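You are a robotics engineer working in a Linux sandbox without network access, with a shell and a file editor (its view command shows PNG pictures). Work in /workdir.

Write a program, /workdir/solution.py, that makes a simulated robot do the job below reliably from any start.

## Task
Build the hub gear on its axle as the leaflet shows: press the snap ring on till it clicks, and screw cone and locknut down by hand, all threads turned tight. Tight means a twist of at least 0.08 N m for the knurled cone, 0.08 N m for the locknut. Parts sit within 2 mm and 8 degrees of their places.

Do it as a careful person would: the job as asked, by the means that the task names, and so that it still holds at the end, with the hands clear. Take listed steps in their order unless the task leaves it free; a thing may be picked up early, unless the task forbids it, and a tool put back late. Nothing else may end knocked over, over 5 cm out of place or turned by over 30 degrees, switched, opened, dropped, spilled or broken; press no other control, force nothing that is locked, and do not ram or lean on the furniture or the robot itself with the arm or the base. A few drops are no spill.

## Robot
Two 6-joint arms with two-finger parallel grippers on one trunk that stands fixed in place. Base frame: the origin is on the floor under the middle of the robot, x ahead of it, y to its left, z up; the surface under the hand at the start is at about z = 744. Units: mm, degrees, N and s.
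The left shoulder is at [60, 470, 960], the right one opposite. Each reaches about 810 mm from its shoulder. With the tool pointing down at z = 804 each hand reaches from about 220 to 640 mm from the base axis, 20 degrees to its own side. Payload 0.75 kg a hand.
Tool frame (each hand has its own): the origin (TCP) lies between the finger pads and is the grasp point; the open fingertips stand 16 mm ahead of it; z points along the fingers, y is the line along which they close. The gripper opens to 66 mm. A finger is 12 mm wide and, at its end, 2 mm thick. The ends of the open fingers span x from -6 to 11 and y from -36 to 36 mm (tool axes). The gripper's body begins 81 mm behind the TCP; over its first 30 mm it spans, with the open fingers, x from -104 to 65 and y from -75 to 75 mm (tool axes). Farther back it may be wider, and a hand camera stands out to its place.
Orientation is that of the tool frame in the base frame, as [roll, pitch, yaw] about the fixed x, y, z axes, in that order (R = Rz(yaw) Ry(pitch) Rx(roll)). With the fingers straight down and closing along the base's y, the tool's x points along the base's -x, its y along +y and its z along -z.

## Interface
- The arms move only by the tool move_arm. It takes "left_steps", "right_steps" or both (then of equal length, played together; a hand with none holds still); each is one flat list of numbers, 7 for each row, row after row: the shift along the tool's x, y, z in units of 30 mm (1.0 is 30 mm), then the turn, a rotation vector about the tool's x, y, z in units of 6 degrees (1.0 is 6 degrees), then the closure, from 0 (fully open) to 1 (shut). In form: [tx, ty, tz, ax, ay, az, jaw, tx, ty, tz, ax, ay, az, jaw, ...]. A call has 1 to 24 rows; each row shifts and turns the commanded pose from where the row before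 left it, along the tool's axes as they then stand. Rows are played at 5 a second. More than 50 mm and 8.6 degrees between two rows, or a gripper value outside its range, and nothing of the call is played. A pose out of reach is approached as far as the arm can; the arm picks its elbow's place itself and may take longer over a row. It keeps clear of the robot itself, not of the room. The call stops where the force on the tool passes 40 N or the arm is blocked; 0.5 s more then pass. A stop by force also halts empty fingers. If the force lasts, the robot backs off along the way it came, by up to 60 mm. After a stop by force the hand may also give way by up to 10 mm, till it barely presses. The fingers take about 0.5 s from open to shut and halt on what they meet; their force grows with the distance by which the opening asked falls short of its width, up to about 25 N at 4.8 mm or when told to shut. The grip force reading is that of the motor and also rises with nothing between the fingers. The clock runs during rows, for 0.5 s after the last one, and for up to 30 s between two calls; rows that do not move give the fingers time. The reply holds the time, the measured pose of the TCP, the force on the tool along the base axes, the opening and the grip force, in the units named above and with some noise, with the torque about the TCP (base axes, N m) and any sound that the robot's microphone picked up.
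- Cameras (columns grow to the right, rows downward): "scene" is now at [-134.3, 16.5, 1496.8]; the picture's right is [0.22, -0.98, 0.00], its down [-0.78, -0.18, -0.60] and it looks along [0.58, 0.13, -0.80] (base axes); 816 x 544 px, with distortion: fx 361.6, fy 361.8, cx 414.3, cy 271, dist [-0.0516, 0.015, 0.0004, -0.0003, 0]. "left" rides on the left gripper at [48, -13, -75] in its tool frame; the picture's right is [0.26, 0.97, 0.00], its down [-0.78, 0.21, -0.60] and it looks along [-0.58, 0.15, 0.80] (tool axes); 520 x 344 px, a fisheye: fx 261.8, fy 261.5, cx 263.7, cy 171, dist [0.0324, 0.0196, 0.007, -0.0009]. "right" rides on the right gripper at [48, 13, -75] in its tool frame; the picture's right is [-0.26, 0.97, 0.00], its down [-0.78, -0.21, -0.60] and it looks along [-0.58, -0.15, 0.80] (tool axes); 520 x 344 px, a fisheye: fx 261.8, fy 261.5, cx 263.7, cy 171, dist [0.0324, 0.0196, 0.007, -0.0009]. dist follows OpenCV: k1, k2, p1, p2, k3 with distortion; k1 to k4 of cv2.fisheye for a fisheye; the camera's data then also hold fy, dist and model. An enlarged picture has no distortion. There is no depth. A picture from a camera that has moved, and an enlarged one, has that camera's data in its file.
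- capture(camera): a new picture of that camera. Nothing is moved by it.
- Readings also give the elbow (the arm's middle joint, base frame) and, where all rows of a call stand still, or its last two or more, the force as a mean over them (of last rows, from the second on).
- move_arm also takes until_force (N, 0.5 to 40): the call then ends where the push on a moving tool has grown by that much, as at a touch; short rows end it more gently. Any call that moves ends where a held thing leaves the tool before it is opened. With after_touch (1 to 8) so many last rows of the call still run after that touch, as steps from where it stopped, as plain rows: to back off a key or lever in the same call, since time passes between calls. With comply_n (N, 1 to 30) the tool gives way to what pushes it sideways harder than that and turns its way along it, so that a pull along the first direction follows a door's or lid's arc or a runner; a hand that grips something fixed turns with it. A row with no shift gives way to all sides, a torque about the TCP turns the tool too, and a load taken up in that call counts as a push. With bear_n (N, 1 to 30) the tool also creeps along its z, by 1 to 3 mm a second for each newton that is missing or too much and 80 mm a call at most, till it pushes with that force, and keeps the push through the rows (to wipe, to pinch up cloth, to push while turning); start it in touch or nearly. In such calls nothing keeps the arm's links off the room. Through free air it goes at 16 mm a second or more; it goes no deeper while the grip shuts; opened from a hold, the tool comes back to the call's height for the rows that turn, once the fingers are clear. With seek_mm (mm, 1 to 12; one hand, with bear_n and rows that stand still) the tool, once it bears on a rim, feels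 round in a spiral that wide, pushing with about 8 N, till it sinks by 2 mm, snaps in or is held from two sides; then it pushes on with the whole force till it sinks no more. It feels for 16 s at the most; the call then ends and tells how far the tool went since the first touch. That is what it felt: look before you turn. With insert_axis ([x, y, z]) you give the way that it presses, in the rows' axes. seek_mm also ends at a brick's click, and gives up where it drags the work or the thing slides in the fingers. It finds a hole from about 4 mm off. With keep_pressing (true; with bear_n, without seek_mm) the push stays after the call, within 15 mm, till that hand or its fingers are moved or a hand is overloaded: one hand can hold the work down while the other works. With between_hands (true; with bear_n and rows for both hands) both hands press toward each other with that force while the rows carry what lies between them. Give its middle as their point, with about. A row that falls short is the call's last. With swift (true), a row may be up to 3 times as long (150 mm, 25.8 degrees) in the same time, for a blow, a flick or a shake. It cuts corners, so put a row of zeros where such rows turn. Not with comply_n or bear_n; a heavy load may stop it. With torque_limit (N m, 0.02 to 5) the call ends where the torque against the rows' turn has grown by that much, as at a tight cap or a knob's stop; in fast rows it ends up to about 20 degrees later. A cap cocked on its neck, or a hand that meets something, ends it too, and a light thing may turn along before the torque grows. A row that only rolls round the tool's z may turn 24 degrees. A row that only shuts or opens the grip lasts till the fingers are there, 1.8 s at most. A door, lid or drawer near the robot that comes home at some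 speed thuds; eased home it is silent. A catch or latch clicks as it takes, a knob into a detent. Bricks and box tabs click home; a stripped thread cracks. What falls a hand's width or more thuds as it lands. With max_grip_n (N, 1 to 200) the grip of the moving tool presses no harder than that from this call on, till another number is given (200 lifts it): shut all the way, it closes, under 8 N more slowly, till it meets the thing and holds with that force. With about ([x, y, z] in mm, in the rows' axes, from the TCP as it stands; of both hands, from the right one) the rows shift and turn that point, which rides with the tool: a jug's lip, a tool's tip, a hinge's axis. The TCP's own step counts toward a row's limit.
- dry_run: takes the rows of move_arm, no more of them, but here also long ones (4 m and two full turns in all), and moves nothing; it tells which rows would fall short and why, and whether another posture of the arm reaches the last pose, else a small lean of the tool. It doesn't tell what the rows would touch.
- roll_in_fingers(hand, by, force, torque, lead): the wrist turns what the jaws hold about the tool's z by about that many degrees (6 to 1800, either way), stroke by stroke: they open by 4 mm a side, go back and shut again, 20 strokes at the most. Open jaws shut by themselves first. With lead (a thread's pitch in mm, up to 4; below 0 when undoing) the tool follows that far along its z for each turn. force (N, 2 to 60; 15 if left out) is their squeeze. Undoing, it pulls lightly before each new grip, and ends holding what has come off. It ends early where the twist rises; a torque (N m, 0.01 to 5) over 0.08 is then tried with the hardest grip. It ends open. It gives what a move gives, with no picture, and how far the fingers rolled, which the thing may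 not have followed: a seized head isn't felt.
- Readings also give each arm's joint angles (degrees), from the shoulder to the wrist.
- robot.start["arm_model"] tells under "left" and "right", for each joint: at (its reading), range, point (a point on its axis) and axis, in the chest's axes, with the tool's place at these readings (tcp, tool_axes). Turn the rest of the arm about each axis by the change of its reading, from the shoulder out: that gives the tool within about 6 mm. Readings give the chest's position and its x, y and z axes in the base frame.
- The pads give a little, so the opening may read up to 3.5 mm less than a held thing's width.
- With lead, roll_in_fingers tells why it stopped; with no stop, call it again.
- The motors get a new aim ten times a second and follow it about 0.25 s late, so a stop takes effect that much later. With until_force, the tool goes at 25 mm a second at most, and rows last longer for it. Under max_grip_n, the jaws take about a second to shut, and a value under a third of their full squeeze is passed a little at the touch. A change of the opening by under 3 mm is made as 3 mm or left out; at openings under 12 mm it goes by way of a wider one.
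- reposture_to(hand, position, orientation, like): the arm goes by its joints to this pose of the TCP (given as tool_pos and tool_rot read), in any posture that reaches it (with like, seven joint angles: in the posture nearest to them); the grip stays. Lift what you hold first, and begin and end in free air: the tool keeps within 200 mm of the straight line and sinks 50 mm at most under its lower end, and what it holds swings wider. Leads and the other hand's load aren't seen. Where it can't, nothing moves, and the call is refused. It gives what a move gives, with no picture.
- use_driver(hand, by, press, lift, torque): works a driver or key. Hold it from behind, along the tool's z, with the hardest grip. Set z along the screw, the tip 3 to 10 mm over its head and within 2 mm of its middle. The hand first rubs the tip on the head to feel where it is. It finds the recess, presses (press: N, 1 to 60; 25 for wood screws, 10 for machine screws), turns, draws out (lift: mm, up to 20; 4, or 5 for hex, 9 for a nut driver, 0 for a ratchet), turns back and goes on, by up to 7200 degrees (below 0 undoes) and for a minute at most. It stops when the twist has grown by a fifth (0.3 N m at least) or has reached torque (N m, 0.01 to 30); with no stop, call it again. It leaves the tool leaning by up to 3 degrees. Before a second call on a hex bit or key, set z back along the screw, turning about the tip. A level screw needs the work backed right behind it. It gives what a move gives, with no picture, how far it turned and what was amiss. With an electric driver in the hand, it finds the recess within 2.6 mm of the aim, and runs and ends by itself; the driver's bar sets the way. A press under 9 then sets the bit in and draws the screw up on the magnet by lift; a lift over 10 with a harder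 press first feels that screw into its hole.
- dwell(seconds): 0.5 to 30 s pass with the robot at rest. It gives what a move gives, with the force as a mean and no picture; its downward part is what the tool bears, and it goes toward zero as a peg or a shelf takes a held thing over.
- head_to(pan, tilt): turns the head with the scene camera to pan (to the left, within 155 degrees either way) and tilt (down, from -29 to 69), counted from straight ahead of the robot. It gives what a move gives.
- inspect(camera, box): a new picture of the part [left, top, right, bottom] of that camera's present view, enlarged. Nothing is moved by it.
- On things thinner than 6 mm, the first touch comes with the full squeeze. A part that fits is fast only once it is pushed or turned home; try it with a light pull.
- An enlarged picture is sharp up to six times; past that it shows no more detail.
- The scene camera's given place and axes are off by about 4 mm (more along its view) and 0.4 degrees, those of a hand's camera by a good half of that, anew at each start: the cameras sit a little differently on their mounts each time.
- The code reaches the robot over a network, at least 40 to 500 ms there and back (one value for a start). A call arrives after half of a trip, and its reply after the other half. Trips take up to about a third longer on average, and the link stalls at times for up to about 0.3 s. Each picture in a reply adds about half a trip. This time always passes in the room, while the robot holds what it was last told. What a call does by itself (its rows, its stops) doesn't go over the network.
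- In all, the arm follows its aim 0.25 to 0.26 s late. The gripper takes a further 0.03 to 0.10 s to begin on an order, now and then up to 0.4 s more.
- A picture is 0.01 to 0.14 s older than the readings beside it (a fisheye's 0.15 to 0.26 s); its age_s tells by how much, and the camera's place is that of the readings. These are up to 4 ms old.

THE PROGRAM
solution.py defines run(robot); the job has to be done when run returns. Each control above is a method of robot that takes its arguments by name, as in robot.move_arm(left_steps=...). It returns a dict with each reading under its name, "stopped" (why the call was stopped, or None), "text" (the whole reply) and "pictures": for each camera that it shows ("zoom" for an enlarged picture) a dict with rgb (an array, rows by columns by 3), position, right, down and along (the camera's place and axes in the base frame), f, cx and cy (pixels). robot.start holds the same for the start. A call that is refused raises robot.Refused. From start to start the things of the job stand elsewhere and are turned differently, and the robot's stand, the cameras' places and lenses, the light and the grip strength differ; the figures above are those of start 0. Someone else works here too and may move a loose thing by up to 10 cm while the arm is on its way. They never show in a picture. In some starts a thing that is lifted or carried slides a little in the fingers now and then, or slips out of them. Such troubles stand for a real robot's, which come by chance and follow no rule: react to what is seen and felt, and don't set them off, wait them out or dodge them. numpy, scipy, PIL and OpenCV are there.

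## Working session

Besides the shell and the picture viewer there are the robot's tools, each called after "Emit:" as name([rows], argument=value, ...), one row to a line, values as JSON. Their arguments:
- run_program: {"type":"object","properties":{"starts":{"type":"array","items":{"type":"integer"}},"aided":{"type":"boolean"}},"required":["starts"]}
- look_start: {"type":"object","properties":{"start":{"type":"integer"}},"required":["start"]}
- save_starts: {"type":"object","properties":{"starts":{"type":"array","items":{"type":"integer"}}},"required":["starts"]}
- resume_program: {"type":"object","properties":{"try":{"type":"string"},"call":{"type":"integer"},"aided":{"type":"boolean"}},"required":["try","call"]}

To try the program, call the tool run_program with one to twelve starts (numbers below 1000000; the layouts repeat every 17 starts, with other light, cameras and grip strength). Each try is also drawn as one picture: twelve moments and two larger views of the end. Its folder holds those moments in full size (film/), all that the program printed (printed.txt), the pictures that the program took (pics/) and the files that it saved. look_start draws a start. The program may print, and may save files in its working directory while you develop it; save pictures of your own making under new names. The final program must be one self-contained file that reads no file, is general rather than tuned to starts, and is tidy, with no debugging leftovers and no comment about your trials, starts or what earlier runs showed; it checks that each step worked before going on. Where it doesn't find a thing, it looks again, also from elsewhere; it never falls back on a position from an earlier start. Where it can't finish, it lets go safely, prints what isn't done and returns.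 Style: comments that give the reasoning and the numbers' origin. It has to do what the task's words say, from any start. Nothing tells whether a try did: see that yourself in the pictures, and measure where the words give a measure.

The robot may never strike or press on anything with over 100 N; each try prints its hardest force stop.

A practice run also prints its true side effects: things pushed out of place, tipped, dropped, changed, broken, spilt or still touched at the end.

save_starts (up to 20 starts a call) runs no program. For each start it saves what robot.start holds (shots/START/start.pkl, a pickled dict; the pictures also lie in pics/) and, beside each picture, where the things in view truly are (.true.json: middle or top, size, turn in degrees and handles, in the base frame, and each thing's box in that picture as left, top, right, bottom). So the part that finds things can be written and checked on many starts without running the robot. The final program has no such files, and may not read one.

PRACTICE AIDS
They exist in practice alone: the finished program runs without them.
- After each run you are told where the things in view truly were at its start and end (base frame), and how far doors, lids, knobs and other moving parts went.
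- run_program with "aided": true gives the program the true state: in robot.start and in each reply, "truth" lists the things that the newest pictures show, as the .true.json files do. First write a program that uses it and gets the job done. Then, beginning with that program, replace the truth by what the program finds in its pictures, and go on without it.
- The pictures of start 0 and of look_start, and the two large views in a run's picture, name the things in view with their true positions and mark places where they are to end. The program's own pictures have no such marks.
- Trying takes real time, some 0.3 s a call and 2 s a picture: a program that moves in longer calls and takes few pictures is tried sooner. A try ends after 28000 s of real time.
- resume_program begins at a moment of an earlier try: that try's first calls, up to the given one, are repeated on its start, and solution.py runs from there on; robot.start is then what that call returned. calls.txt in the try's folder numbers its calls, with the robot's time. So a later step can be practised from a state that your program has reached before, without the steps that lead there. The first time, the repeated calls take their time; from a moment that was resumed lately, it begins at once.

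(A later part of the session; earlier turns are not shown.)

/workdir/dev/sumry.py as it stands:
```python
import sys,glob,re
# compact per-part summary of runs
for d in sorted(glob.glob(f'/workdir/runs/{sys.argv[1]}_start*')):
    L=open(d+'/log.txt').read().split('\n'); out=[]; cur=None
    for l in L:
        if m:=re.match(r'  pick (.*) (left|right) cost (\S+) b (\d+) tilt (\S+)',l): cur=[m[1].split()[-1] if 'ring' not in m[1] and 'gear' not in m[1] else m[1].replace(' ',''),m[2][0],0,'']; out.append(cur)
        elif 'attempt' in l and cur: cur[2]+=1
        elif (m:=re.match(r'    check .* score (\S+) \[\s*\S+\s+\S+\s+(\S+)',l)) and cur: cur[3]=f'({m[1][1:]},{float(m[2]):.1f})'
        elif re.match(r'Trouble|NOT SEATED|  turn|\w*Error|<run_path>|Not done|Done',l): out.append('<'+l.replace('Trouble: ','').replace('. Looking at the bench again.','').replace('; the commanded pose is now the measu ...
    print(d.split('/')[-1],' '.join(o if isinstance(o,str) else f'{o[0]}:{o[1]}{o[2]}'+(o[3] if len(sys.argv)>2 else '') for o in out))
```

Emit:
run_program(starts=[31,33,35,36,37,38,39,40,41,42])

```text
start 31: the program ran to its end; ended at 2047 s after 1565 calls; force stops 0; side effects: none; picture: runs/049_start31/film.png
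truly, at the start (base frame, mm): ball cage middle [335.0, 238.0, 753.0], turned -90.0 degrees; ball cage middle [335.0, 175.0, 753.0], turned -90.0 degrees; planet carrier middle [410.0, 188.0, 753.0], turned -90.0 degrees; planet pin middle [335.0, 207.0, 754.0], turned 7.0 degrees; planet gear middle [288.0, 105.0, 749.0], turned -102.0 degrees; planet pin middle [281.0, 165.0, 754.0], turned 8.0 degrees; planet gear middle [301.0, 38.0, 749.0], turned -88.0 degrees; planet pin middle [426.0, 132.0, 754.0], turned 100.0 degrees; planet gear middle [288.0, -5.0, 749.0], turned -104.0 degrees; gear ring middle [506.0, 215.0, 755.0], turned -100.0 degrees; pawl middle [453.0, 130.0, 750.0], turned -54.0 degrees; pawl middle [465.0, -48.0, 750.0], turned 172.0 degrees; bronze clutch middle [344.0, 130.0, 750.0], turned -86.0 degrees; ball ring middle [524.0, 110.0, 753.0], turned -30.0 degrees; sprocket driver middle [429.0, 2.0, 755.0], turned -91.0 degrees; dust ring middle [492.0, -95.0, 753.0], turned -90.0 degrees
truly, at the end (base frame, mm): ball cage middle [432.0, 70.0, 776.0], turned 66.0 degrees; ball cage middle [432.0, 70.0, 825.0], turned 11.0 degrees; planet carrier middle [432.0, 70.0, 784.0], turned 29.0 degrees; planet gear middle [448.0, 70.0, 794.0], turned -159.0 degrees; planet pin middle [449.0, 70.0, 792.0], turned -13.0 degrees; planet gear middle [424.0, 85.0, 794.0], turned -108.0 degrees; planet gear middle [424.0, 55.0, 794.0], turned 154.0 degrees; gear ring middle [432.0, 70.0, 800.0], turned -93.0 degrees; pawl middle [415.0, 71.0, 812.0], turned 87.0 degrees; pawl middle [449.0, 69.0, 812.0], turned -91.0 degrees; bronze clutch middle [432.0, 70.0, 812.0], turned -178.0 degrees; ball ring middle [432.0, 70.0, 815.0], turned -56.0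 degrees; sprocket driver middle [432.0, 70.0, 831.0], turned -90.0 degrees; dust ring middle [432.0, 70.0, 833.0], turned -24.0 degrees; three-lug sprocket middle [432.0, 70.0, 836.0], turned -90.0 degrees; snap ring middle [432.0, 70.0, 840.0], turned -139.0 degrees
Trouble: the planet gear is not where it was.
Trouble: the left arm was stopped: stopped in row 20 (left hand): the held thing left the tool; the commanded pose is now the measured one.
Trouble: the left arm was stopped: stopped in row 16 (left hand): the held thing left the tool; the commanded pose is now the measured one.
Done: the hub is built, the snap ring has clicked, and cone and locknut are tight.

start 33: the program ran to its end; ended at 2252 s after 1655 calls; force stops 0; side effects: none; picture: runs/049_start33/film.png
truly, at the start (base frame, mm): ball cage middle [335.0, 138.0, 753.0], turned -90.0 degrees; ball cage middle [335.0, 75.0, 753.0], turned -90.0 degrees; planet carrier middle [410.0, 88.0, 753.0], turned -90.0 degrees; planet gear middle [277.0, 33.0, 749.0], turned -98.0 degrees; planet pin middle [272.0, 98.0, 754.0], turned -90.0 degrees; planet gear middle [295.0, -133.0, 749.0], turned -113.0 degrees; planet gear middle [284.0, -78.0, 749.0], turned -91.0 degrees; gear ring middle [514.0, 140.0, 755.0], turned -89.0 degrees; pawl middle [470.0, 36.0, 750.0], turned 125.0 degrees; pawl middle [327.0, -104.0, 750.0], turned -108.0 degrees; bronze clutch middle [316.0, 14.0, 750.0], turned -96.0 degrees; ball ring middle [541.0, 7.0, 753.0], turned 117.0 degrees; sprocket driver middle [466.0, -111.0, 755.0], turned -82.0 degrees; dust ring middle [492.0, -195.0, 753.0], turned -90.0 degrees; three-lug sprocket middle [538.0, -100.0, 755.0], turned -90.0 degrees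; snap ring middle [335.0, -190.0, 755.0], turned -90.0 degrees
truly, at the end (base frame, mm): ball cage middle [432.0, -30.0, 825.0], turned -174.0 degrees; ball cage middle [432.0, -30.0, 776.0], turned 65.0 degrees; planet carrier middle [432.0, -30.0, 784.0], turned 29.0 degrees; planet gear middle [424.0, -16.0, 794.0], turned -50.0 degrees; planet gear middle [423.0, -44.0, 794.0], turned 5.0 degrees; planet gear middle [449.0, -30.0, 794.0], turned -23.0 degrees; gear ring middle [432.0, -30.0, 800.0], turned -90.0 degrees; pawl middle [415.0, -30.0, 812.0], turned 90.0 degrees; pawl middle [449.0, -30.0, 812.0], turned -90.0 degrees; bronze clutch middle [432.0, -30.0, 812.0], turned -88.0 degrees; ball ring middle [432.0, -30.0, 815.0], turned 122.0 degrees; sprocket driver middle [432.0, -30.0, 831.0], turned -91.0 degrees; dust ring middle [432.0, -30.0, 833.0], turned -140.0 degrees; three-lug sprocket middle [432.0, -30.0, 836.0], turned -91.0 degrees; snap ring middle [432.0, -30.0, 840.0], turned -1.0 degrees; knurled cone middle [432.0, -30.0, 847.0], turned -54.0 degrees
Trouble: the planet gear is not where it was.
Done: the hub is built, the snap ring has clicked, and cone and locknut are tight.

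start 35: the program ran to its end; ended at 2380 s after 1521 calls; force stops 0; side effects: none; picture: runs/049_start35/film.png
truly, at the start (base frame, mm): ball cage middle [335.0, 138.0, 753.0], turned -87.0 degrees; ball cage middle [335.0, 75.0, 753.0], turned -90.0 degrees; planet carrier middle [410.0, 88.0, 753.0], turned -90.0 degrees; planet gear middle [304.0, 32.0, 749.0], turned -57.0 degrees; planet pin middle [309.0, -132.0, 754.0], turned -1.0 degrees; planet gear middle [322.0, -64.0, 749.0], turned -83.0 degrees; planet pin middle [359.0, -75.0, 754.0], turned 149.0 degrees; planet gear middle [286.0, -57.0, 749.0], turned -100.0 degrees; gear ring middle [533.0, 96.0, 755.0], turned -89.0 degrees; pawl middle [286.0, -166.0, 750.0], turned -98.0 degrees; pawl middle [430.0, -207.0, 750.0], turned -100.0 degrees; bronze clutch middle [374.0, 15.0, 750.0], turned -105.0 degrees; ball ring middle [526.0, 16.0, 753.0], turned 100.0 degrees; sprocket driver middle [426.0, -158.0, 755.0], turned -89.0 degrees; dust ring middle [492.0, -195.0, 753.0], turned -90.0 degrees; three-lug sprocket middle [538.0, -100.0, 755.0], turned -90.0 degrees
truly, at the end (base frame, mm): ball cage middle [432.0, -30.0, 825.0], turned 165.0 degrees; ball cage middle [432.0, -30.0, 776.0], turned 2.0 degrees; planet carrier middle [432.0, -30.0, 784.0], turned -90.0 degrees; planet gear middle [424.0, -15.0, 794.0], turned -104.0 degrees; planet pin middle [424.0, -16.0, 792.0], turned 4.0 degrees; planet gear middle [448.0, -30.0, 794.0], turned 53.0 degrees; planet pin middle [449.0, -30.0, 792.0], turned 15.0 degrees; planet gear middle [424.0, -44.0, 794.0], turned -6.0 degrees; gear ring middle [432.0, -30.0, 800.0], turned -92.0 degrees; pawl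 middle [415.0, -30.0, 812.0], turned 88.0 degrees; pawl middle [449.0, -31.0, 812.0], turned -92.0 degrees; bronze clutch middle [432.0, -30.0, 812.0], turned -91.0 degrees; ball ring middle [432.0, -30.0, 815.0], turned 86.0 degrees; sprocket driver middle [432.0, -30.0, 831.0], turned 25.0 degrees; dust ring middle [432.0, -30.0, 833.0], turned -78.0 degrees; three-lug sprocket middle [432.0, -30.0, 836.0], turned -93.0 degrees
Done: the hub is built, the snap ring has clicked, and cone and locknut are tight.

start 36: the program ran to its end; ended at 2365 s after 1680 calls; force stops 0; side effects: none; picture: runs/049_start36/film.png
truly, at the start (base frame, mm): ball cage middle [362.0, 82.0, 750.0], turned -82.0 degrees; ball cage middle [385.0, 25.0, 753.0], turned -90.0 degrees; planet carrier middle [460.0, 38.0, 753.0], turned -90.0 degrees; planet pin middle [402.0, -127.0, 754.0], turned -14.0 degrees; planet gear middle [332.0, -55.0, 751.0], turned -113.0 degrees; planet gear middle [322.0, -98.0, 753.0], turned -90.0 degrees; planet gear middle [328.0, -238.0, 749.0], turned -94.0 degrees; gear ring middle [561.0, 106.0, 755.0], turned 176.0 degrees; pawl middle [516.0, -181.0, 750.0], turned 172.0 degrees; pawl middle [448.0, -156.0, 750.0], turned 59.0 degrees; bronze clutch middle [385.0, -38.0, 754.0], turned -90.0 degrees; ball ring middle [548.0, -44.0, 753.0], turned -87.0 degrees; sprocket driver middle [442.0, -217.0, 755.0], turned -90.0 degrees; dust ring middle [542.0, -245.0, 753.0], turned -90.0 degrees; three-lug sprocket middle [588.0, -150.0, 755.0], turned -90.0 degrees; snap ring middle [385.0, -240.0, 755.0], turned -90.0 degrees
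truly, at the end (base frame, mm): ball cage middle [482.0, -80.0, 825.0], turned -34.0 degrees; ball cage middle [482.0, -80.0, 776.0], turned -70.0 degrees; planet carrier middle [482.0, -80.0, 784.0], turned 148.0 degrees; planet pin middle [474.0, -94.0, 792.0], turned 74.0 degrees; planet gear middle [499.0, -81.0, 794.0], turned -80.0 degrees; planet gear middle [474.0, -94.0, 794.0], turned 142.0 degrees; planet gear middle [474.0, -66.0, 794.0], turned -168.0 degrees; gear ring middle [482.0, -80.0, 800.0], turned 92.0 degrees; bronze clutch middle [482.0, -80.0, 812.0], turned -89.0 degrees; ball ring middle [482.0, -80.0, 815.0], turned -49.0 degrees; sprocket driver middle [482.0, -80.0, 831.0], turned 30.0 degrees; dust ring middle [482.0, -80.0, 833.0], turned -91.0 degrees; three-lug sprocket middle [482.0, -80.0, 836.0], turned -91.0 degrees; snap ring middle [482.0, -80.0, 840.0], turned 180.0 degrees; knurled cone middle [482.0, -80.0, 847.0], turned -41.0 degrees; locknut middle [482.0, -80.0, 856.0], turned 30.0 degrees
Done: the hub is built, the snap ring has clicked, and cone and locknut are tight.

start 37: the program ran to its end; ended at 1809 s after 1160 calls; force stops 0; side effects: none; picture: runs/049_start37/film.png
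truly, at the start (base frame, mm): ball cage middle [435.0, 38.0, 753.0], turned -90.0 degrees; ball cage middle [435.0, -25.0, 753.0], turned -90.0 degrees; planet carrier middle [510.0, -12.0, 753.0], turned -90.0 degrees; planet pin middle [527.0, 37.0, 754.0], turned 54.0 degrees; planet gear middle [381.0, -60.0, 749.0], turned -104.0 degrees; planet gear middle [405.0, -120.0, 749.0], turned -87.0 degrees; planet gear middle [377.0, -186.0, 751.0], turned -97.0 degrees; gear ring middle [617.0, 31.0, 755.0], turned -104.0 degrees; pawl middle [559.0, -74.0, 750.0], turned -154.0 degrees; pawl middle [384.0, -280.0, 750.0], turned 45.0 degrees; bronze clutch middle [450.0, -74.0, 750.0], turned -101.0 degrees; ball ring middle [638.0, -114.0, 753.0], turned -115.0 degrees; sprocket driver middle [511.0, -221.0, 755.0], turned -54.0 degrees; dust ring middle [592.0, -295.0, 753.0], turned -90.0 degrees; three-lug sprocket middle [638.0, -200.0, 755.0], turned -90.0 degrees; snap ring middle [435.0, -290.0, 755.0], turned -90.0 degrees
truly, at the end (base frame, mm): ball cage middle [435.0, 38.0, 753.0], turned -90.0 degrees; ball cage middle [532.0, -130.0, 776.0], turned -117.0 degrees; planet carrier middle [532.0, -130.0, 784.0], turned 156.0 degrees; planet gear middle [523.0, -116.0, 794.0], turned -138.0 degrees; planet gear middle [548.0, -127.0, 794.0], turned -53.0 degrees; planet gear middle [526.0, -145.0, 794.0], turned -97.0 degrees; gear ring middle [533.0, -130.0, 800.0], turned -90.0 degrees; pawl middle [364.0, -311.0, 746.0], turned -9.0 degrees; pawl middle [516.0, -130.0, 812.0], turned 90.0 degrees; bronze clutch middle [450.0, -74.0, 750.0], turned -101.0 degrees; ball ring middle [638.0, -114.0, 753.0], turned -115.0 degrees; sprocket driver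 middle [511.0, -221.0, 755.0], turned -54.0 degrees; dust ring middle [592.0, -295.0, 753.0], turned -90.0 degrees; three-lug sprocket middle [638.0, -200.0, 755.0], turned -90.0 degrees; snap ring middle [435.0, -290.0, 755.0], turned -90.0 degrees; knurled cone middle [458.0, -138.0, 748.0], turned -108.0 degrees
Trouble: the planet gear does not go into its place.
Trouble: the pawl does not lie in the hand as it should.
Trouble: no hand can take the pawl to its place.
Trouble: no hand can take the pawl to its place.
Trouble: no hand can take the pawl to its place.
Trouble: no hand can take the pawl to its place.
Trouble: no hand can take the pawl to its place.
Trouble: no hand can take the pawl to its place.
Trouble: no hand can take the pawl to its place.
Trouble: no hand can take the pawl to its place.
Not done: the pawl could not be fitted, so this and all later steps of the leaflet are left.

start 38: the program ran to its end; ended at 2210 s after 1396 calls; force stops 0; side effects: none; picture: runs/049_start38/film.png
truly, at the start (base frame, mm): ball cage middle [285.0, 138.0, 753.0], turned -90.0 degrees; ball cage middle [285.0, 75.0, 753.0], turned -90.0 degrees; planet carrier middle [360.0, 88.0, 753.0], turned -90.0 degrees; planet pin middle [274.0, -106.0, 754.0], turned -51.0 degrees; planet gear middle [235.0, 68.0, 749.0], turned -74.0 degrees; planet gear middle [233.0, 24.0, 749.0], turned -72.0 degrees; planet gear middle [242.0, -82.0, 749.0], turned -93.0 degrees; gear ring middle [448.0, 133.0, 755.0], turned -90.0 degrees; pawl middle [206.0, -183.0, 750.0], turned 19.0 degrees; pawl middle [350.0, -168.0, 750.0], turned 55.0 degrees; bronze clutch middle [325.0, 29.0, 750.0], turned -76.0 degrees; ball ring middle [451.0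, -10.0, 753.0], turned -103.0 degrees; sprocket driver middle [401.0, -125.0, 755.0], turned -73.0 degrees; dust ring middle [442.0, -195.0, 753.0], turned -90.0 degrees; three-lug sprocket middle [488.0, -100.0, 755.0], turned -90.0 degrees; snap ring middle [285.0, -190.0, 755.0], turned -90.0 degrees
truly, at the end (base frame, mm): ball cage middle [382.0, -30.0, 825.0], turned 117.0 degrees; ball cage middle [382.0, -30.0, 776.0], turned -56.0 degrees; planet carrier middle [382.0, -30.0, 784.0], turned -91.0 degrees; planet pin middle [399.0, -30.0, 792.0], turned 159.0 degrees; planet gear middle [374.0, -15.0, 794.0], turned 4.0 degrees; planet gear middle [374.0, -44.0, 794.0], turned 148.0 degrees; planet gear middle [398.0, -30.0, 794.0], turned -86.0 degrees; gear ring middle [382.0, -30.0, 800.0], turned -89.0 degrees; pawl middle [399.0, -30.0, 812.0], turned -90.0 degrees; pawl middle [365.0, -30.0, 812.0], turned 91.0 degrees; bronze clutch middle [382.0, -30.0, 812.0], turned -88.0 degrees; ball ring middle [382.0, -30.0, 815.0], turned -23.0 degrees; sprocket driver middle [382.0, -30.0, 831.0], turned -90.0 degrees; dust ring middle [382.0, -30.0, 833.0], turned -77.0 degrees; three-lug sprocket middle [382.0, -30.0, 836.0], turned -89.0 degrees; snap ring middle [382.0, -30.0, 840.0], turned 61.0 degrees
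Done: the hub is built, the snap ring has clicked, and cone and locknut are tight.

start 39: the program ran to its end; ended at 2094 s after 1675 calls; force stops 0; side effects: none; picture: runs/049_start39/film.png
truly, at the start (base frame, mm): ball cage middle [385.0, 88.0, 753.0], turned -90.0 degrees; ball cage middle [341.0, 27.0, 747.0], turned -87.0 degrees; planet carrier middle [460.0, 37.0, 753.0], turned -97.0 degrees; planet gear middle [323.0, -36.0, 751.0], turned -94.0 degrees; planet pin middle [424.0, -147.0, 754.0], turned -28.0 degrees; planet gear middle [345.0, -183.0, 749.0], turned -96.0 degrees; planet pin middle [450.0, 90.0, 754.0], turned -145.0 degrees; planet gear middle [322.0, -148.0, 753.0], turned -90.0 degrees; gear ring middle [541.0, 84.0, 755.0], turned -99.0 degrees; pawl middle [477.0, -233.0, 750.0], turned 79.0 degrees; pawl middle [536.0, -148.0, 750.0], turned -147.0 degrees; bronze clutch middle [377.0, -20.0, 752.0], turned -86.0 degrees; ball ring middle [587.0, -9.0, 753.0], turned 23.0 degrees; sprocket driver middle [477.0, -159.0, 755.0], turned -102.0 degrees; dust ring middle [542.0, -245.0, 753.0], turned -90.0 degrees; three-lug sprocket middle [588.0, -150.0, 755.0], turned -90.0 degrees
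truly, at the end (base frame, mm): ball cage middle [482.0, -80.0, 825.0], turned -124.0 degrees; ball cage middle [482.0, -80.0, 776.0], turned 103.0 degrees; planet carrier middle [482.0, -80.0, 784.0], turned 152.0 degrees; planet gear middle [474.0, -94.0, 794.0], turned -110.0 degrees; planet pin middle [473.0, -66.0, 792.0], turned -81.0 degrees; planet gear middle [473.0, -66.0, 794.0], turned 71.0 degrees; planet gear middle [499.0, -79.0, 794.0], turned 84.0 degrees; gear ring middle [482.0, -81.0, 800.0], turned -88.0 degrees; pawl middle [499.0, -80.0, 812.0], turned -88.0 degrees; bronze clutch middle [482.0, -80.0, 812.0], turned 180.0 degrees; ball ring middle [482.0, -80.0, 815.0], turned 8.0 degrees; sprocket driver middle [482.0, -80.0, 831.0], turned -88.0 degrees; dust ring middle [482.0, -80.0, 833.0], turned -81.0 degrees; three-lug sprocket middle [482.0, -80.0, 836.0], turned -87.0 degrees; snap ring middle [482.0, -80.0, 840.0], turned 164.0 degrees; knurled cone middle [482.0, -80.0, 847.0], turned -49.0 degrees
Trouble: the three-lug sprocket has tipped in the fingers.
Done: the hub is built, the snap ring has clicked, and cone and locknut are tight.

start 40: the program ran to its end; ended at 1901 s after 1465 calls; force stops 0; side effects: none; picture: runs/049_start40/film.png
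truly, at the start (base frame, mm): ball cage middle [335.0, 238.0, 753.0], turned -90.0 degrees; ball cage middle [335.0, 175.0, 753.0], turned -90.0 degrees; planet carrier middle [410.0, 188.0, 753.0], turned -90.0 degrees; planet pin middle [383.0, 237.0, 754.0], turned -141.0 degrees; planet gear middle [292.0, 143.0, 749.0], turned -97.0 degrees; planet pin middle [346.0, 110.0, 754.0], turned -50.0 degrees; planet gear middle [346.0, 80.0, 749.0], turned -100.0 degrees; planet pin middle [353.0, 140.0, 754.0], turned 60.0 degrees; planet gear middle [287.0, -60.0, 749.0], turned -90.0 degrees; gear ring middle [503.0, 240.0, 755.0], turned -95.0 degrees; pawl middle [390.0, 127.0, 750.0], turned 110.0 degrees; pawl middle [553.0, -64.0, 750.0], turned -74.0 degrees; bronze clutch middle [430.0, -6.0, 750.0], turned -86.0 degrees; ball ring middle [516.0, 133.0, 753.0], turned 62.0 degrees; sprocket driver middle [402.0, -78.0, 755.0], turned -86.0 degrees; dust ring middle [492.0, -95.0, 753.0], turned -90.0 degrees
truly, at the end (base frame, mm): ball cage middle [432.0, 70.0, 825.0], turned 160.0 degrees; ball cage middle [432.0, 70.0, 776.0], turned -14.0 degrees; planet carrier middle [432.0, 70.0, 784.0], turned 30.0 degrees; planet gear middle [448.0, 70.0, 794.0], turned 78.0 degrees; planet gear middle [424.0, 56.0, 794.0], turned 160.0 degrees; planet gear middle [424.0, 85.0, 794.0], turned -85.0 degrees; gear ring middle [432.0, 70.0, 800.0], turned -92.0 degrees; pawl middle [415.0, 71.0, 812.0], turned 88.0 degrees; ball ring middle [432.0, 70.0, 815.0], turned 110.0 degrees; sprocket driver middle [432.0, 70.0, 831.0], turned -90.0 degrees; dust ring middle [432.0, 70.0, 833.0], turned -49.0 degrees; three-lug sprocket middle [432.0, 70.0, 836.0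], turned -90.0 degrees; snap ring middle [432.0, 70.0, 840.0], turned -168.0 degrees; knurled cone middle [432.0, 70.0, 847.0], turned -106.0 degrees; locknut middle [432.0, 70.0, 856.0], turned -89.0 degrees; cassette spacer middle [274.0, -400.0, 755.0], turned -90.0 degrees
Trouble: the planet gear is not where it was.
Done: the hub is built, the snap ring has clicked, and cone and locknut are tight.

start 41: the program ran to its end; ended at 3150 s after 2401 calls; force stops 0; side effects: none; picture: runs/049_start41/film.png
truly, at the start (base frame, mm): ball cage middle [385.0, 138.0, 753.0], turned -90.0 degrees; ball cage middle [385.0, 75.0, 753.0], turned -90.0 degrees; planet carrier middle [460.0, 88.0, 753.0], turned -90.0 degrees; planet gear middle [342.0, 50.0, 749.0], turned -68.0 degrees; planet gear middle [418.0, 18.0, 749.0], turned -90.0 degrees; planet pin middle [491.0, 135.0, 754.0], turned -18.0 degrees; planet gear middle [326.0, -34.0, 749.0], turned -85.0 degrees; gear ring middle [555.0, 123.0, 755.0], turned -95.0 degrees; pawl middle [339.0, -179.0, 750.0], turned 70.0 degrees; pawl middle [535.0, -82.0, 750.0], turned 155.0 degrees; bronze clutch middle [365.0, -4.0, 750.0], turned -106.0 degrees; ball ring middle [595.0, 17.0, 753.0], turned -113.0 degrees; sprocket driver middle [457.0, -177.0, 755.0], turned -87.0 degrees; dust ring middle [542.0, -195.0, 753.0], turned -90.0 degrees; three-lug sprocket middle [588.0, -100.0, 755.0], turned -90.0 degrees; snap ring middle [385.0, -190.0, 755.0], turned -90.0 degrees
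truly, at the end (base frame, mm): ball cage middle [482.0, -30.0, 825.0], turned -163.0 degrees; ball cage middle [482.0, -30.0, 776.0], turned -4.0 degrees; planet carrier middle [482.0, -30.0, 784.0], turned 28.0 degrees; planet gear middle [474.0, -15.0, 794.0], turned -130.0 degrees; planet gear middle [474.0, -44.0, 794.0], turned -107.0 degrees; gear ring middle [482.0, -30.0, 800.0], turned -90.0 degrees; pawl middle [500.0, -31.0, 812.0], turned -90.0 degrees; bronze clutch middle [482.0, -30.0, 812.0], turned 180.0 degrees; ball ring middle [482.0, -30.0, 815.0], turned -132.0 degrees; sprocket driver middle [482.0, -30.0, 831.0], turned 29.0 degrees; dust ring middle [482.0, -30.0, 833.0], turned -102.0 degrees; three-lug sprocket middle [482.0, -30.0, 836.0], turned -92.0 degrees; snap ring middle [482.0, -30.0, 840.0], turned 89.0 degrees; knurled cone middle [482.0, -30.0, 847.0], turned -116.0 degrees; locknut middle [482.0, -30.0, 856.0], turned 30.0 degrees; cassette spacer middle [324.0, -431.0, 755.0], turned -90.0 degrees
Trouble: a pose is out of reach.
Trouble: the right arm was stopped: stopped in row 6 (right hand): the held thing left the tool; the commanded pose is now the measured one.
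Trouble: a pose is out of reach.
Done: the hub is built, the snap ring has clicked, and cone and locknut are tight.

start 42: the program ran to its end; ended at 2022 s after 981 calls; force stops 0; side effects: none; picture: runs/049_start42/film.png
truly, at the start (base frame, mm): ball cage middle [335.0, 38.0, 753.0], turned -90.0 degrees; ball cage middle [286.0, -44.0, 751.0], turned -86.0 degrees; planet carrier middle [410.0, -12.0, 753.0], turned -90.0 degrees; planet pin middle [344.0, -11.0, 754.0], turned -8.0 degrees; planet gear middle [294.0, -113.0, 749.0], turned -64.0 degrees; planet pin middle [413.0, -60.0, 754.0], turned 21.0 degrees; planet gear middle [367.0, -114.0, 749.0], turned -75.0 degrees; planet gear middle [399.0, -209.0, 749.0], turned -73.0 degrees; gear ring middle [489.0, 18.0, 755.0], turned -164.0 degrees; bronze clutch middle [332.0, -69.0, 752.0], turned -79.0 degrees; ball ring middle [536.0, -80.0, 753.0], turned -91.0 degrees; sprocket driver middle [418.0, -275.0, 755.0], turned -72.0 degrees; dust ring middle [492.0, -295.0, 753.0], turned -90.0 degrees; three-lug sprocket middle [538.0, -200.0, 755.0], turned -90.0 degrees; snap ring middle [335.0, -290.0, 755.0], turned -90.0 degrees; knurled cone middle [314.0, -163.0, 748.0], turned -99.0 degrees
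truly, at the end (base frame, mm): ball cage middle [432.0, -130.0, 825.0], turned -156.0 degrees; ball cage middle [432.0, -130.0, 776.0], turned -17.0 degrees; planet carrier middle [432.0, -130.0, 784.0], turned -88.0 degrees; planet gear middle [424.0, -144.0, 794.0], turned 174.0 degrees; planet gear middle [449.0, -129.0, 794.0], turned 161.0 degrees; planet gear middle [424.0, -116.0, 794.0], turned -30.0 degrees; gear ring middle [432.0, -130.0, 800.0], turned -90.0 degrees; bronze clutch middle [432.0, -130.0, 812.0], turned -179.0 degrees; ball ring middle [432.0, -130.0, 815.0], turned -176.0 degrees; sprocket driver middle [432.0, -130.0, 831.0], turned 150.0 degrees; dust ring middle [432.0, -130.0, 833.0], turned -49.0 degrees; three-lug sprocket middle [442.0, -136.0, 841.0], turned 28.0 degrees; snap ring middle [335.0, -290.0, 755.0], turned -90.0 degrees; knurled cone middle [314.0, -163.0, 748.0], turned -99.0 degrees; locknut middle [327.0, -238.0, 748.0], turned -64.0 degrees; fifteen-tooth cog middle [358.0, -402.0, 761.0], turned -90.0 degrees
Trouble: the right arm was stopped: stopped in row 12 (right hand): the held thing left the tool; the commanded pose is now the measured one.
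Trouble: a place cannot be looked at.
Trouble: a place cannot be looked at.
Trouble: a place cannot be looked at.
Trouble: a place cannot be looked at.
Trouble: a place cannot be looked at.
Trouble: a place cannot be looked at.
Not done: the three-lug sprocket could not be fitted, so this and all later steps of the leaflet are left.
```

```bash
cd /workdir; python3 dev/sumry.py 049; grep -H -E "^(left|right) " runs/049*/log.txt | sed 's/runs.049_//; s/.log.txt//' | cut -c1-170
```

```text
049_start31 cage:l1 carrier:l1 pin:l1 pin:l1 pin:l1 <the planet gear is not where it was.> planetgear:l1 planetgear:l2 planetgear:l2 gearring:l1 pawl:l1 pawl:r1 pawl:l1 clutch:l1 ballring:l1 cage:l1 driver:r2 dustring:r1 sprocket:l2 snapring:l1 cone:l1 locknut:l1 <the left arm was stopped: stopped in row 20 (left hand): the held thing left the tool.> <the left arm was stopped: stopped in row 16 (left hand): the held thing left the tool.> <Done: the hub is built, the snap ring has clicked, and cone and locknut are tight.>
049_start33 cage:r1 carrier:l1 pin:r1 pin:l1 pin:l1 planetgear:r1 <the planet gear is not where it was.> planetgear:r1 planetgear:l1 gearring:l1 pawl:r1 pawl:l1 pawl:r1 clutch:r1 <NOT SEATED bronze clutch> clutch:r1 ballring:l1 cage:l1 driver:r1 dustring:r3 sprocket:r3 snapring:r1 cone:r1 locknut:r1 <Done: the hub is built, the snap ring has clicked, and cone and locknut are tight.>
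049_start35 cage:r1 carrier:l1 pin:r1 pin:l1 pin:l1 planetgear:r1 planetgear:l1 planetgear:r1 gearring:l1 pawl:r1 pawl:r1 clutch:r1 ballring:l1 cage:l1 driver:r1 dustring:r1 sprocket:r5 snapring:r7 cone:r1 locknut:r1 <Done: the hub is built, the snap ring has clicked, and cone and locknut are tight.>
049_start36 cage:r1 carrier:r1 pin:r1 pin:r2 pin:r1 planetgear:r1 planetgear:r1 planetgear:r1 gearring:l1 gearring:r1 pawl:r1 pawl:r1 clutch:r1 <NOT SEATED bronze clutch> clutch:r1 ballring:l4 cage:r1 driver:r1 dustring:r1 sprocket:r1 snapring:r1 cone:r1 locknut:r2 <Done: the hub is built, the snap ring has clicked, and cone and locknut are tight.>
049_start37 cage:r1 carrier:r1 pin:r1 pin:r1 pin:r1 planetgear:r1 planetgear:r13 <the planet gear does not go into its place.> planetgear:r8 planetgear:r2 gearring:l1 gearring:r1 pawl:r1 pawl:r1 <the pawl does not lie in the hand as it should.> <no hand can take the pawl to its place.> <no hand can take the pawl to its place.> <no hand can take the pawl to its place.> <no hand can take the pawl to its place.> <no hand can take the pawl to its place.> <no hand can take the pawl to its place.> <no hand can take the pawl to its place.> <no hand can take the pawl to its place.> <Not done: the pawl could not be fitted, so this and all later steps of the leaflet are left.>
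049_start38 cage:r1 carrier:l1 pin:r1 pin:l3 pin:l1 planetgear:r1 planetgear:r1 planetgear:l1 gearring:l1 pawl:r1 pawl:r1 pawl:r1 clutch:r1 ballring:l2 cage:l1 driver:r1 dustring:r1 sprocket:r1 snapring:r1 cone:r1 locknut:r1 <Done: the hub is built, the snap ring has clicked, and cone and locknut are tight.>
049_start39 cage:r1 carrier:r1 pin:r1 pin:l1 pin:r1 planetgear:r1 planetgear:r1 planetgear:r1 gearring:l1 pawl:r1 pawl:r1 clutch:r1 <NOT SEATED bronze clutch> clutch:r1 <NOT SEATED bronze clutch> clutch:r1 ballring:l2 cage:r1 driver:r2 dustring:r1 sprocket:r11 <the three-lug sprocket has tipped in the fingers.> sprocket:r1 snapring:r1 cone:r1 locknut:r1 <Done: the hub is built, the snap ring has clicked, and cone and locknut are tight.>
049_start40 cage:l1 carrier:l1 pin:l1 pin:l2 pin:l1 <the planet gear is not where it was.> planetgear:l1 planetgear:l1 planetgear:l1 gearring:l1 pawl:l1 pawl:r1 pawl:l1 clutch:l1 ballring:l1 cage:l1 driver:l1 dustring:r2 sprocket:l2 snapring:l4 cone:l1 locknut:l1 <Done: the hub is built, the snap ring has clicked, and cone and locknut are tight.>
049_start41 cage:r1 carrier:l1 pin:r1 pin:l2 pin:l1 planetgear:r1 planetgear:l2 planetgear:r1 gearring:l4 pawl:r1 pawl:r1 clutch:r2 <NOT SEATED bronze clutch> clutch:r1 ballring:l2 cage:l2 driver:r1 dustring:r1 sprocket:r2 snapring:r1 cone:r2 locknut:r1 <a pose is out of reach.> <the right arm was stopped: stopped in row 6 (right hand): the held thing left the tool.> <a pose is out of reach.> <Done: the hub is built, the snap ring has clicked, and cone and locknut are tight.>
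049_start42 cage:r1 carrier:r1 pin:r1 pin:r4 pin:r1 planetgear:r1 planetgear:r1 planetgear:r1 gearring:r1 pawl:r1 pawl:r1 clutch:r1 ballring:r1 cage:r1 driver:r1 dustring:r1 sprocket:r0 <the right arm was stopped: stopped in row 12 (right hand): the held thing left the tool.> <a place cannot be looked at.> <a place cannot be looked at.> <a place cannot be looked at.> <a place cannot be looked at.> <a place cannot be looked at.> <a place cannot be looked at.> <Not done: the three-lug sprocket could not be fitted, so this and all later steps of the leaflet are left.>
start31:left [-1.   -0.11  0.38  1.78 -0.48  0.17  0.05 -0.1  -0.05 -1.21  0.39 -2.06  0.08  0.08  0.04] [429.05  68.68 745.37] 2.5676908458458456
start31:right [ 0.99  0.16  0.29 -2.75 -0.42  1.75 -0.08 -0.22 -0.06  0.45  2.97  2.95 -0.23 -0.02 -0.  ] [431.63  69.8  745.03] 2.3080063895573675
start33:left [-0.91 -0.08  0.42  2.23 -2.84  0.87  0.04  0.14 -0.11 -1.06  1.4   0.96 -0.02  0.07 -0.05] [437.14 -30.78 745.53] 3.296859445158134
start33:right [-0.09  0.61 -0.03 -1.86  1.78 -0.22 -0.19 -0.55  0.   -0.11 -4.24  1.57 -0.01  0.22  0.1 ] [432.66 -34.67 745.14] 3.9745577582725673
start35:left [-1.09 -0.04  0.12  3.68 -1.11  3.41  0.07  0.02 -0.12 -0.12 -0.97 -0.27 -0.29  0.28  0.18] [435.59 -26.97 745.83] 1.7718547749673235
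start35:right [ 0.23  0.02 -0.41 -1.27  1.37 -0.09 -0.08  0.3  -0.03  2.66  0.35 -0.56 -0.13  0.04 -0.02] [429.45 -31.83 745.47] 1.9825279783833656
start36:left [-0.37  0.36 -0.55  1.47  1.27 -1.59 -0.1   0.2  -0.01  1.86  0.78 -5.01  0.15 -0.04  0.  ] [478.83 -79.44 745.08] 2.0085802221533413
start36:right [ 0.47 -0.22 -0.11 -0.8   0.56  2.06  0.11  0.13 -0.03  2.45 -1.49 -0.24 -0.15 -0.1  -0.09] [479.03 -79.16 745.97] 1.9450133653922421
start37:left [-0.87  0.77 -1.05  3.62 -0.95  1.48 -0.06  0.23 -0.22 -0.17  0.7   1.97  0.01 -0.02  0.02] [ 541.13 -125.97  745.74] 2.6400519781627736
start37:right [ 0.36 -0.14  0.64 -1.98 -0.76  5.67 -0.04 -0.17 -0.06 -2.32 -2.56 -2.85  0.12 -0.12 -0.09] [ 533.75 -132.84  745.09] 3.05219897176994
start38:left [-0.31 -0.36 -0.12 -0.58 -0.74  2.89  0.06  0.43 -0.01  0.92 -0.4  -0.52 -0.19  0.11  0.1 ] [378.99 -33.14 745.6 ] 2.380870714216144
start38:right [-0.19 -0.21  0.02  0.66 -0.79  1.56  0.09  0.06 -0.05 -3.23  0.57  3.9   0.05  0.06  0.1 ] [384.51 -29.49 746.23] 2.4258119040105157
start39:left [ 0.24 -0.04  0.03  0.08  0.27 -0.05 -0.12  0.37 -0.18  0.4   0.59 -2.76 -0.16 -0.2  -0.14] [481.57 -78.81 745.22] 1.7514829072106295
start39:right [ 1.93  0.08 -0.42 -3.27 -2.17 -1.55  0.08 -0.02 -0.07 -2.3  -0.09  2.62 -0.21 -0.02 -0.03] [485.87 -75.31 746.04] 2.4432765413565676
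start40:left [ 0.92 -0.32 -0.   -1.51  0.41  3.88  0.13  0.05 -0.01 -2.28  1.9   2.36 -0.03  0.02  0.17] [433.92  72.22 745.34] 1.9742641195339274
start40:right [-0.84 -0.28 -0.2   1.31  2.   -0.37  0.12  0.29 -0.02 -1.61  1.06  4.45  0.04 -0.17 -0.17] [429.28  68.9  746.  ] 2.020026588800647
start41:left [-0.42  0.47 -0.25  1.88  1.68 -0.71 -0.11 -0.06  0.   -2.72 -2.92 -2.44 -0.2  -0.13 -0.06] [477.9  -28.48 744.16] 2.363106895766265
start41:right [ 0.86  0.14  0.04 -1.14 -0.58  1.76 -0.05 -0.06 -0.08  0.13 -1.75  1.84 -0.13  0.03  0.18] [480.04 -26.59 745.36] 4.012254592988285
start42:left [ 0.04  0.12  0.16  0.91  0.96  1.57 -0.11  0.12 -0.12 -1.91  0.79 -3.24 -0.23 -0.19 -0.18] [ 430.93 -128.28  744.99] 2.962597938725594
start42:right [-0.68 -0.56  0.18  1.78  1.21  3.82  0.13  0.28 -0.08 -0.78  1.38  4.34  0.03  0.03  0.01] [ 427.1  -130.26  745.76] 2.694788692929251
```

```bash
cd /workdir; awk '/choose pawl/{c++} c>=2' runs/049_start37/log.txt | cut -c1-190 | head -70; echo; awk '/choose three/{c++} c>=1' runs/049_start42/log.txt | cut -c1-190 | head -40
```

```text
  choose pawl direct inf pick 7.9 seat 2.6 lean 0
    loose pawl score 0.84 lean 1 [ 0.59  1.48 -0.03] [561.13 -75.44 745.05]
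  pick pawl right cost 13.0 b 90 tilt 20 turn 0 lift 1.0 slope 22
    redo [2.7 0.4 2.9] [ 0.1  1.  -1.4] [1.2 0.9 2.8]
    redo [2.  1.  5.1] [-0.8  1.6 -1.5] [-3.2 -0.8 -3.6]
    approach [2.6 0.3 6.3] [0.7 0.7 1.7] [ 0.7 -0.3 -0.7] [-0.4  0.5 -0.4] elbow 43 [0.06 0.14 1.  ]
    shut: miss [-0.61  0.07 -0.41] 
    shut: width 14.7 of 16
    held pawl score 0.23 w 13.4 [ 0.4  -1.86  4.65  3.29 -3.61  6.57]
Trouble: the pawl does not lie in the hand as it should.
== checkpoint t_887 call 887
    held pawl score 0.36 w 13.4 [ -2.83  -0.11   2.21   0.53 -13.43  12.66]
    approach [ 1.1 -0.3  1.7] [ 0.5 -0.   1.3] [-0.9 -0.1 -0.6] [-0.2 -0.  -0.8] elbow 107 [0.22 0.14 1.  ]
    sink -1:0.0 -2:1.2 [-0.18 -0.15]
    attempt 0: above -1.3 lift 0.0 mouth 0
   lost ['pawl']
   examine [ 528.78 -132.04  749.09] []
   examine [497.35 -14.69 749.09] []
   examine [428.17 -26.89 749.09] []
   examine [ 362.12 -310.59  749.09] [('pawl', 0.83, 88, 90)]
   missing []
  choose pawl direct inf pick 4.7 seat 2.6 lean 90
Trouble: no hand can take the pawl to its place.
== checkpoint t_932 call 932
   lost ['pawl']
   examine [ 529.29 -132.14  749.09] []
   examine [497.32 -14.87 749.09] []
   examine [428.17 -26.89 749.09] []
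   examine [ 362.12 -310.59  749.09] [('pawl', 0.84, 93, 90)]
   missing []
  choose pawl direct inf pick 4.7 seat 2.6 lean 90
Trouble: no hand can take the pawl to its place.
== checkpoint t_963 call 963
   lost ['pawl']
   examine [ 529.22 -132.52  749.09] []
   examine [497.08 -14.84 749.09] []
   examine [428.17 -26.89 749.09] []
   examine [ 362.12 -310.59  749.09] [('pawl', 0.83, 89, 90)]
   missing []
  choose pawl direct inf pick 4.7 seat 2.6 lean 90
Trouble: no hand can take the pawl to its place.
== checkpoint t_994 call 994
   lost ['pawl']
   examine [ 528.71 -132.42  749.09] []
   examine [497.15 -14.47 749.09] []
   examine [428.17 -26.89 749.09] []
   examine [ 362.12 -310.59  749.09] [('pawl', 0.8, 91, 89)]
   missing []
  choose pawl direct inf pick 4.2 seat 2.6 lean 89
    loose pawl score 0.78 lean 97 [ 4.37 -0.08 -1.56] [ 365.35 -319.31  752.14]
== checkpoint 10_1029 call 1029
  choose pawl direct inf pick 2.5 seat 2.6 lean 97
Trouble: no hand can take the pawl to its place.
== checkpoint t_1029 call 1029
   lost ['pawl']
   examine [ 528.97 -132.47  749.09] []
   examine [496.87 -14.63 749.09] []
   examine [428.17 -26.89 749.09] []
   examine [ 362.12 -310.59  749.09] [('pawl', 0.85, 88, 90)]
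   missing []
  choose pawl direct inf pick 4.6 seat 2.6 lean 90
Trouble: no hand can take the pawl to its place.
== checkpoint t_1060 call 1060
   lost ['pawl']
   examine [ 529.22 -132.52  749.09] []
   examine [497.11 -14.66 749.09] []
   examine [428.17 -26.89 749.09] []
   examine [ 362.12 -310.59  749.09] [('pawl', 0.83, 92, 90)]
   missing []
  choose pawl direct inf pick 4.7 seat 2.6 lean 90

  choose three-lug sprocket direct 3.7 pick 1.1 seat 2.5 lean 0
    loose three-lug sprocket score 0.93 lean 0 [ 0.89  0.63 -0.23] [ 533.18 -200.06  755.42]
  pick three-lug sprocket right cost 3.8 b 443 tilt 2 turn 120 lift 2.0 slope 0
    approach [ 0.5 -0.2  1.2] [1.2 0.5 1. ] [-0.7  0.6  0.2] [ 0.1  0.4 -0.2] elbow 65 [0.14 0.14 1.  ]
    shut: miss [-0.1   0.41 -0.18] 
    shut: width 55.7 of 57
    held three-lug sprocket score 0.91 w 55.7 [ 0.16  0.11 -0.04 -0.3  -0.03 -0.09]
STOPPED stopped in row 12 (right hand): the held thing left the tool; the commanded pose is now the measured one time_s: 973.4
left_tool_pos: [302.2, 429.2, 1015.2]
left_tool_rot: [-179.1, 1.8, -178.0]
left_ft_force: [-0.3, -0.8, 0.7]
left_torque: [-0.03, 0.0, -0.03]
left_gripper_width: 66.1
left_finger_force: 0.1
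left_joint angles: [9.1, -22.1, 0.0, 120.7, 0.5, 79.5, 11.0]
left_elbow: [3.0, 479.1, 1260.0]
rig
Trouble: the right arm was stopped: stopped in row 12 (right hand): the held thing left the tool; the commanded pose is now the measured one.
== checkpoint t_722 call 722
   lost ['three-lug sprocket']
   examine [ 416.04 -130.61  749.76] []
   examine [ 524.34 -170.83  749.76] []
   examine [ 366.82 -113.35  749.76] []
   examine [390.78 -12.12 749.76] []
   examine [322.51  37.21 749.76] []
   examine [ 472.99 -291.24  749.76] []
   examine [ 593.32 -747.11  749.76] []
Trouble: a place cannot be looked at.
== checkpoint t_764 call 764
   lost ['three-lug sprocket']
   examine [ 416.04 -130.61  749.76] []
   examine [ 524.34 -170.83  749.76] []
   examine [ 366.87 -113.15  749.76] []
   examine [390.82 -11.92 749.76] []
   examine [322.24  37.24 749.76] []
   examine [ 473.53 -291.4   749.76] []
   examine [ 632.85 -789.21  749.76] []
Trouble: a place cannot be looked at.
== checkpoint t_806 call 806
   lost ['three-lug sprocket']
```

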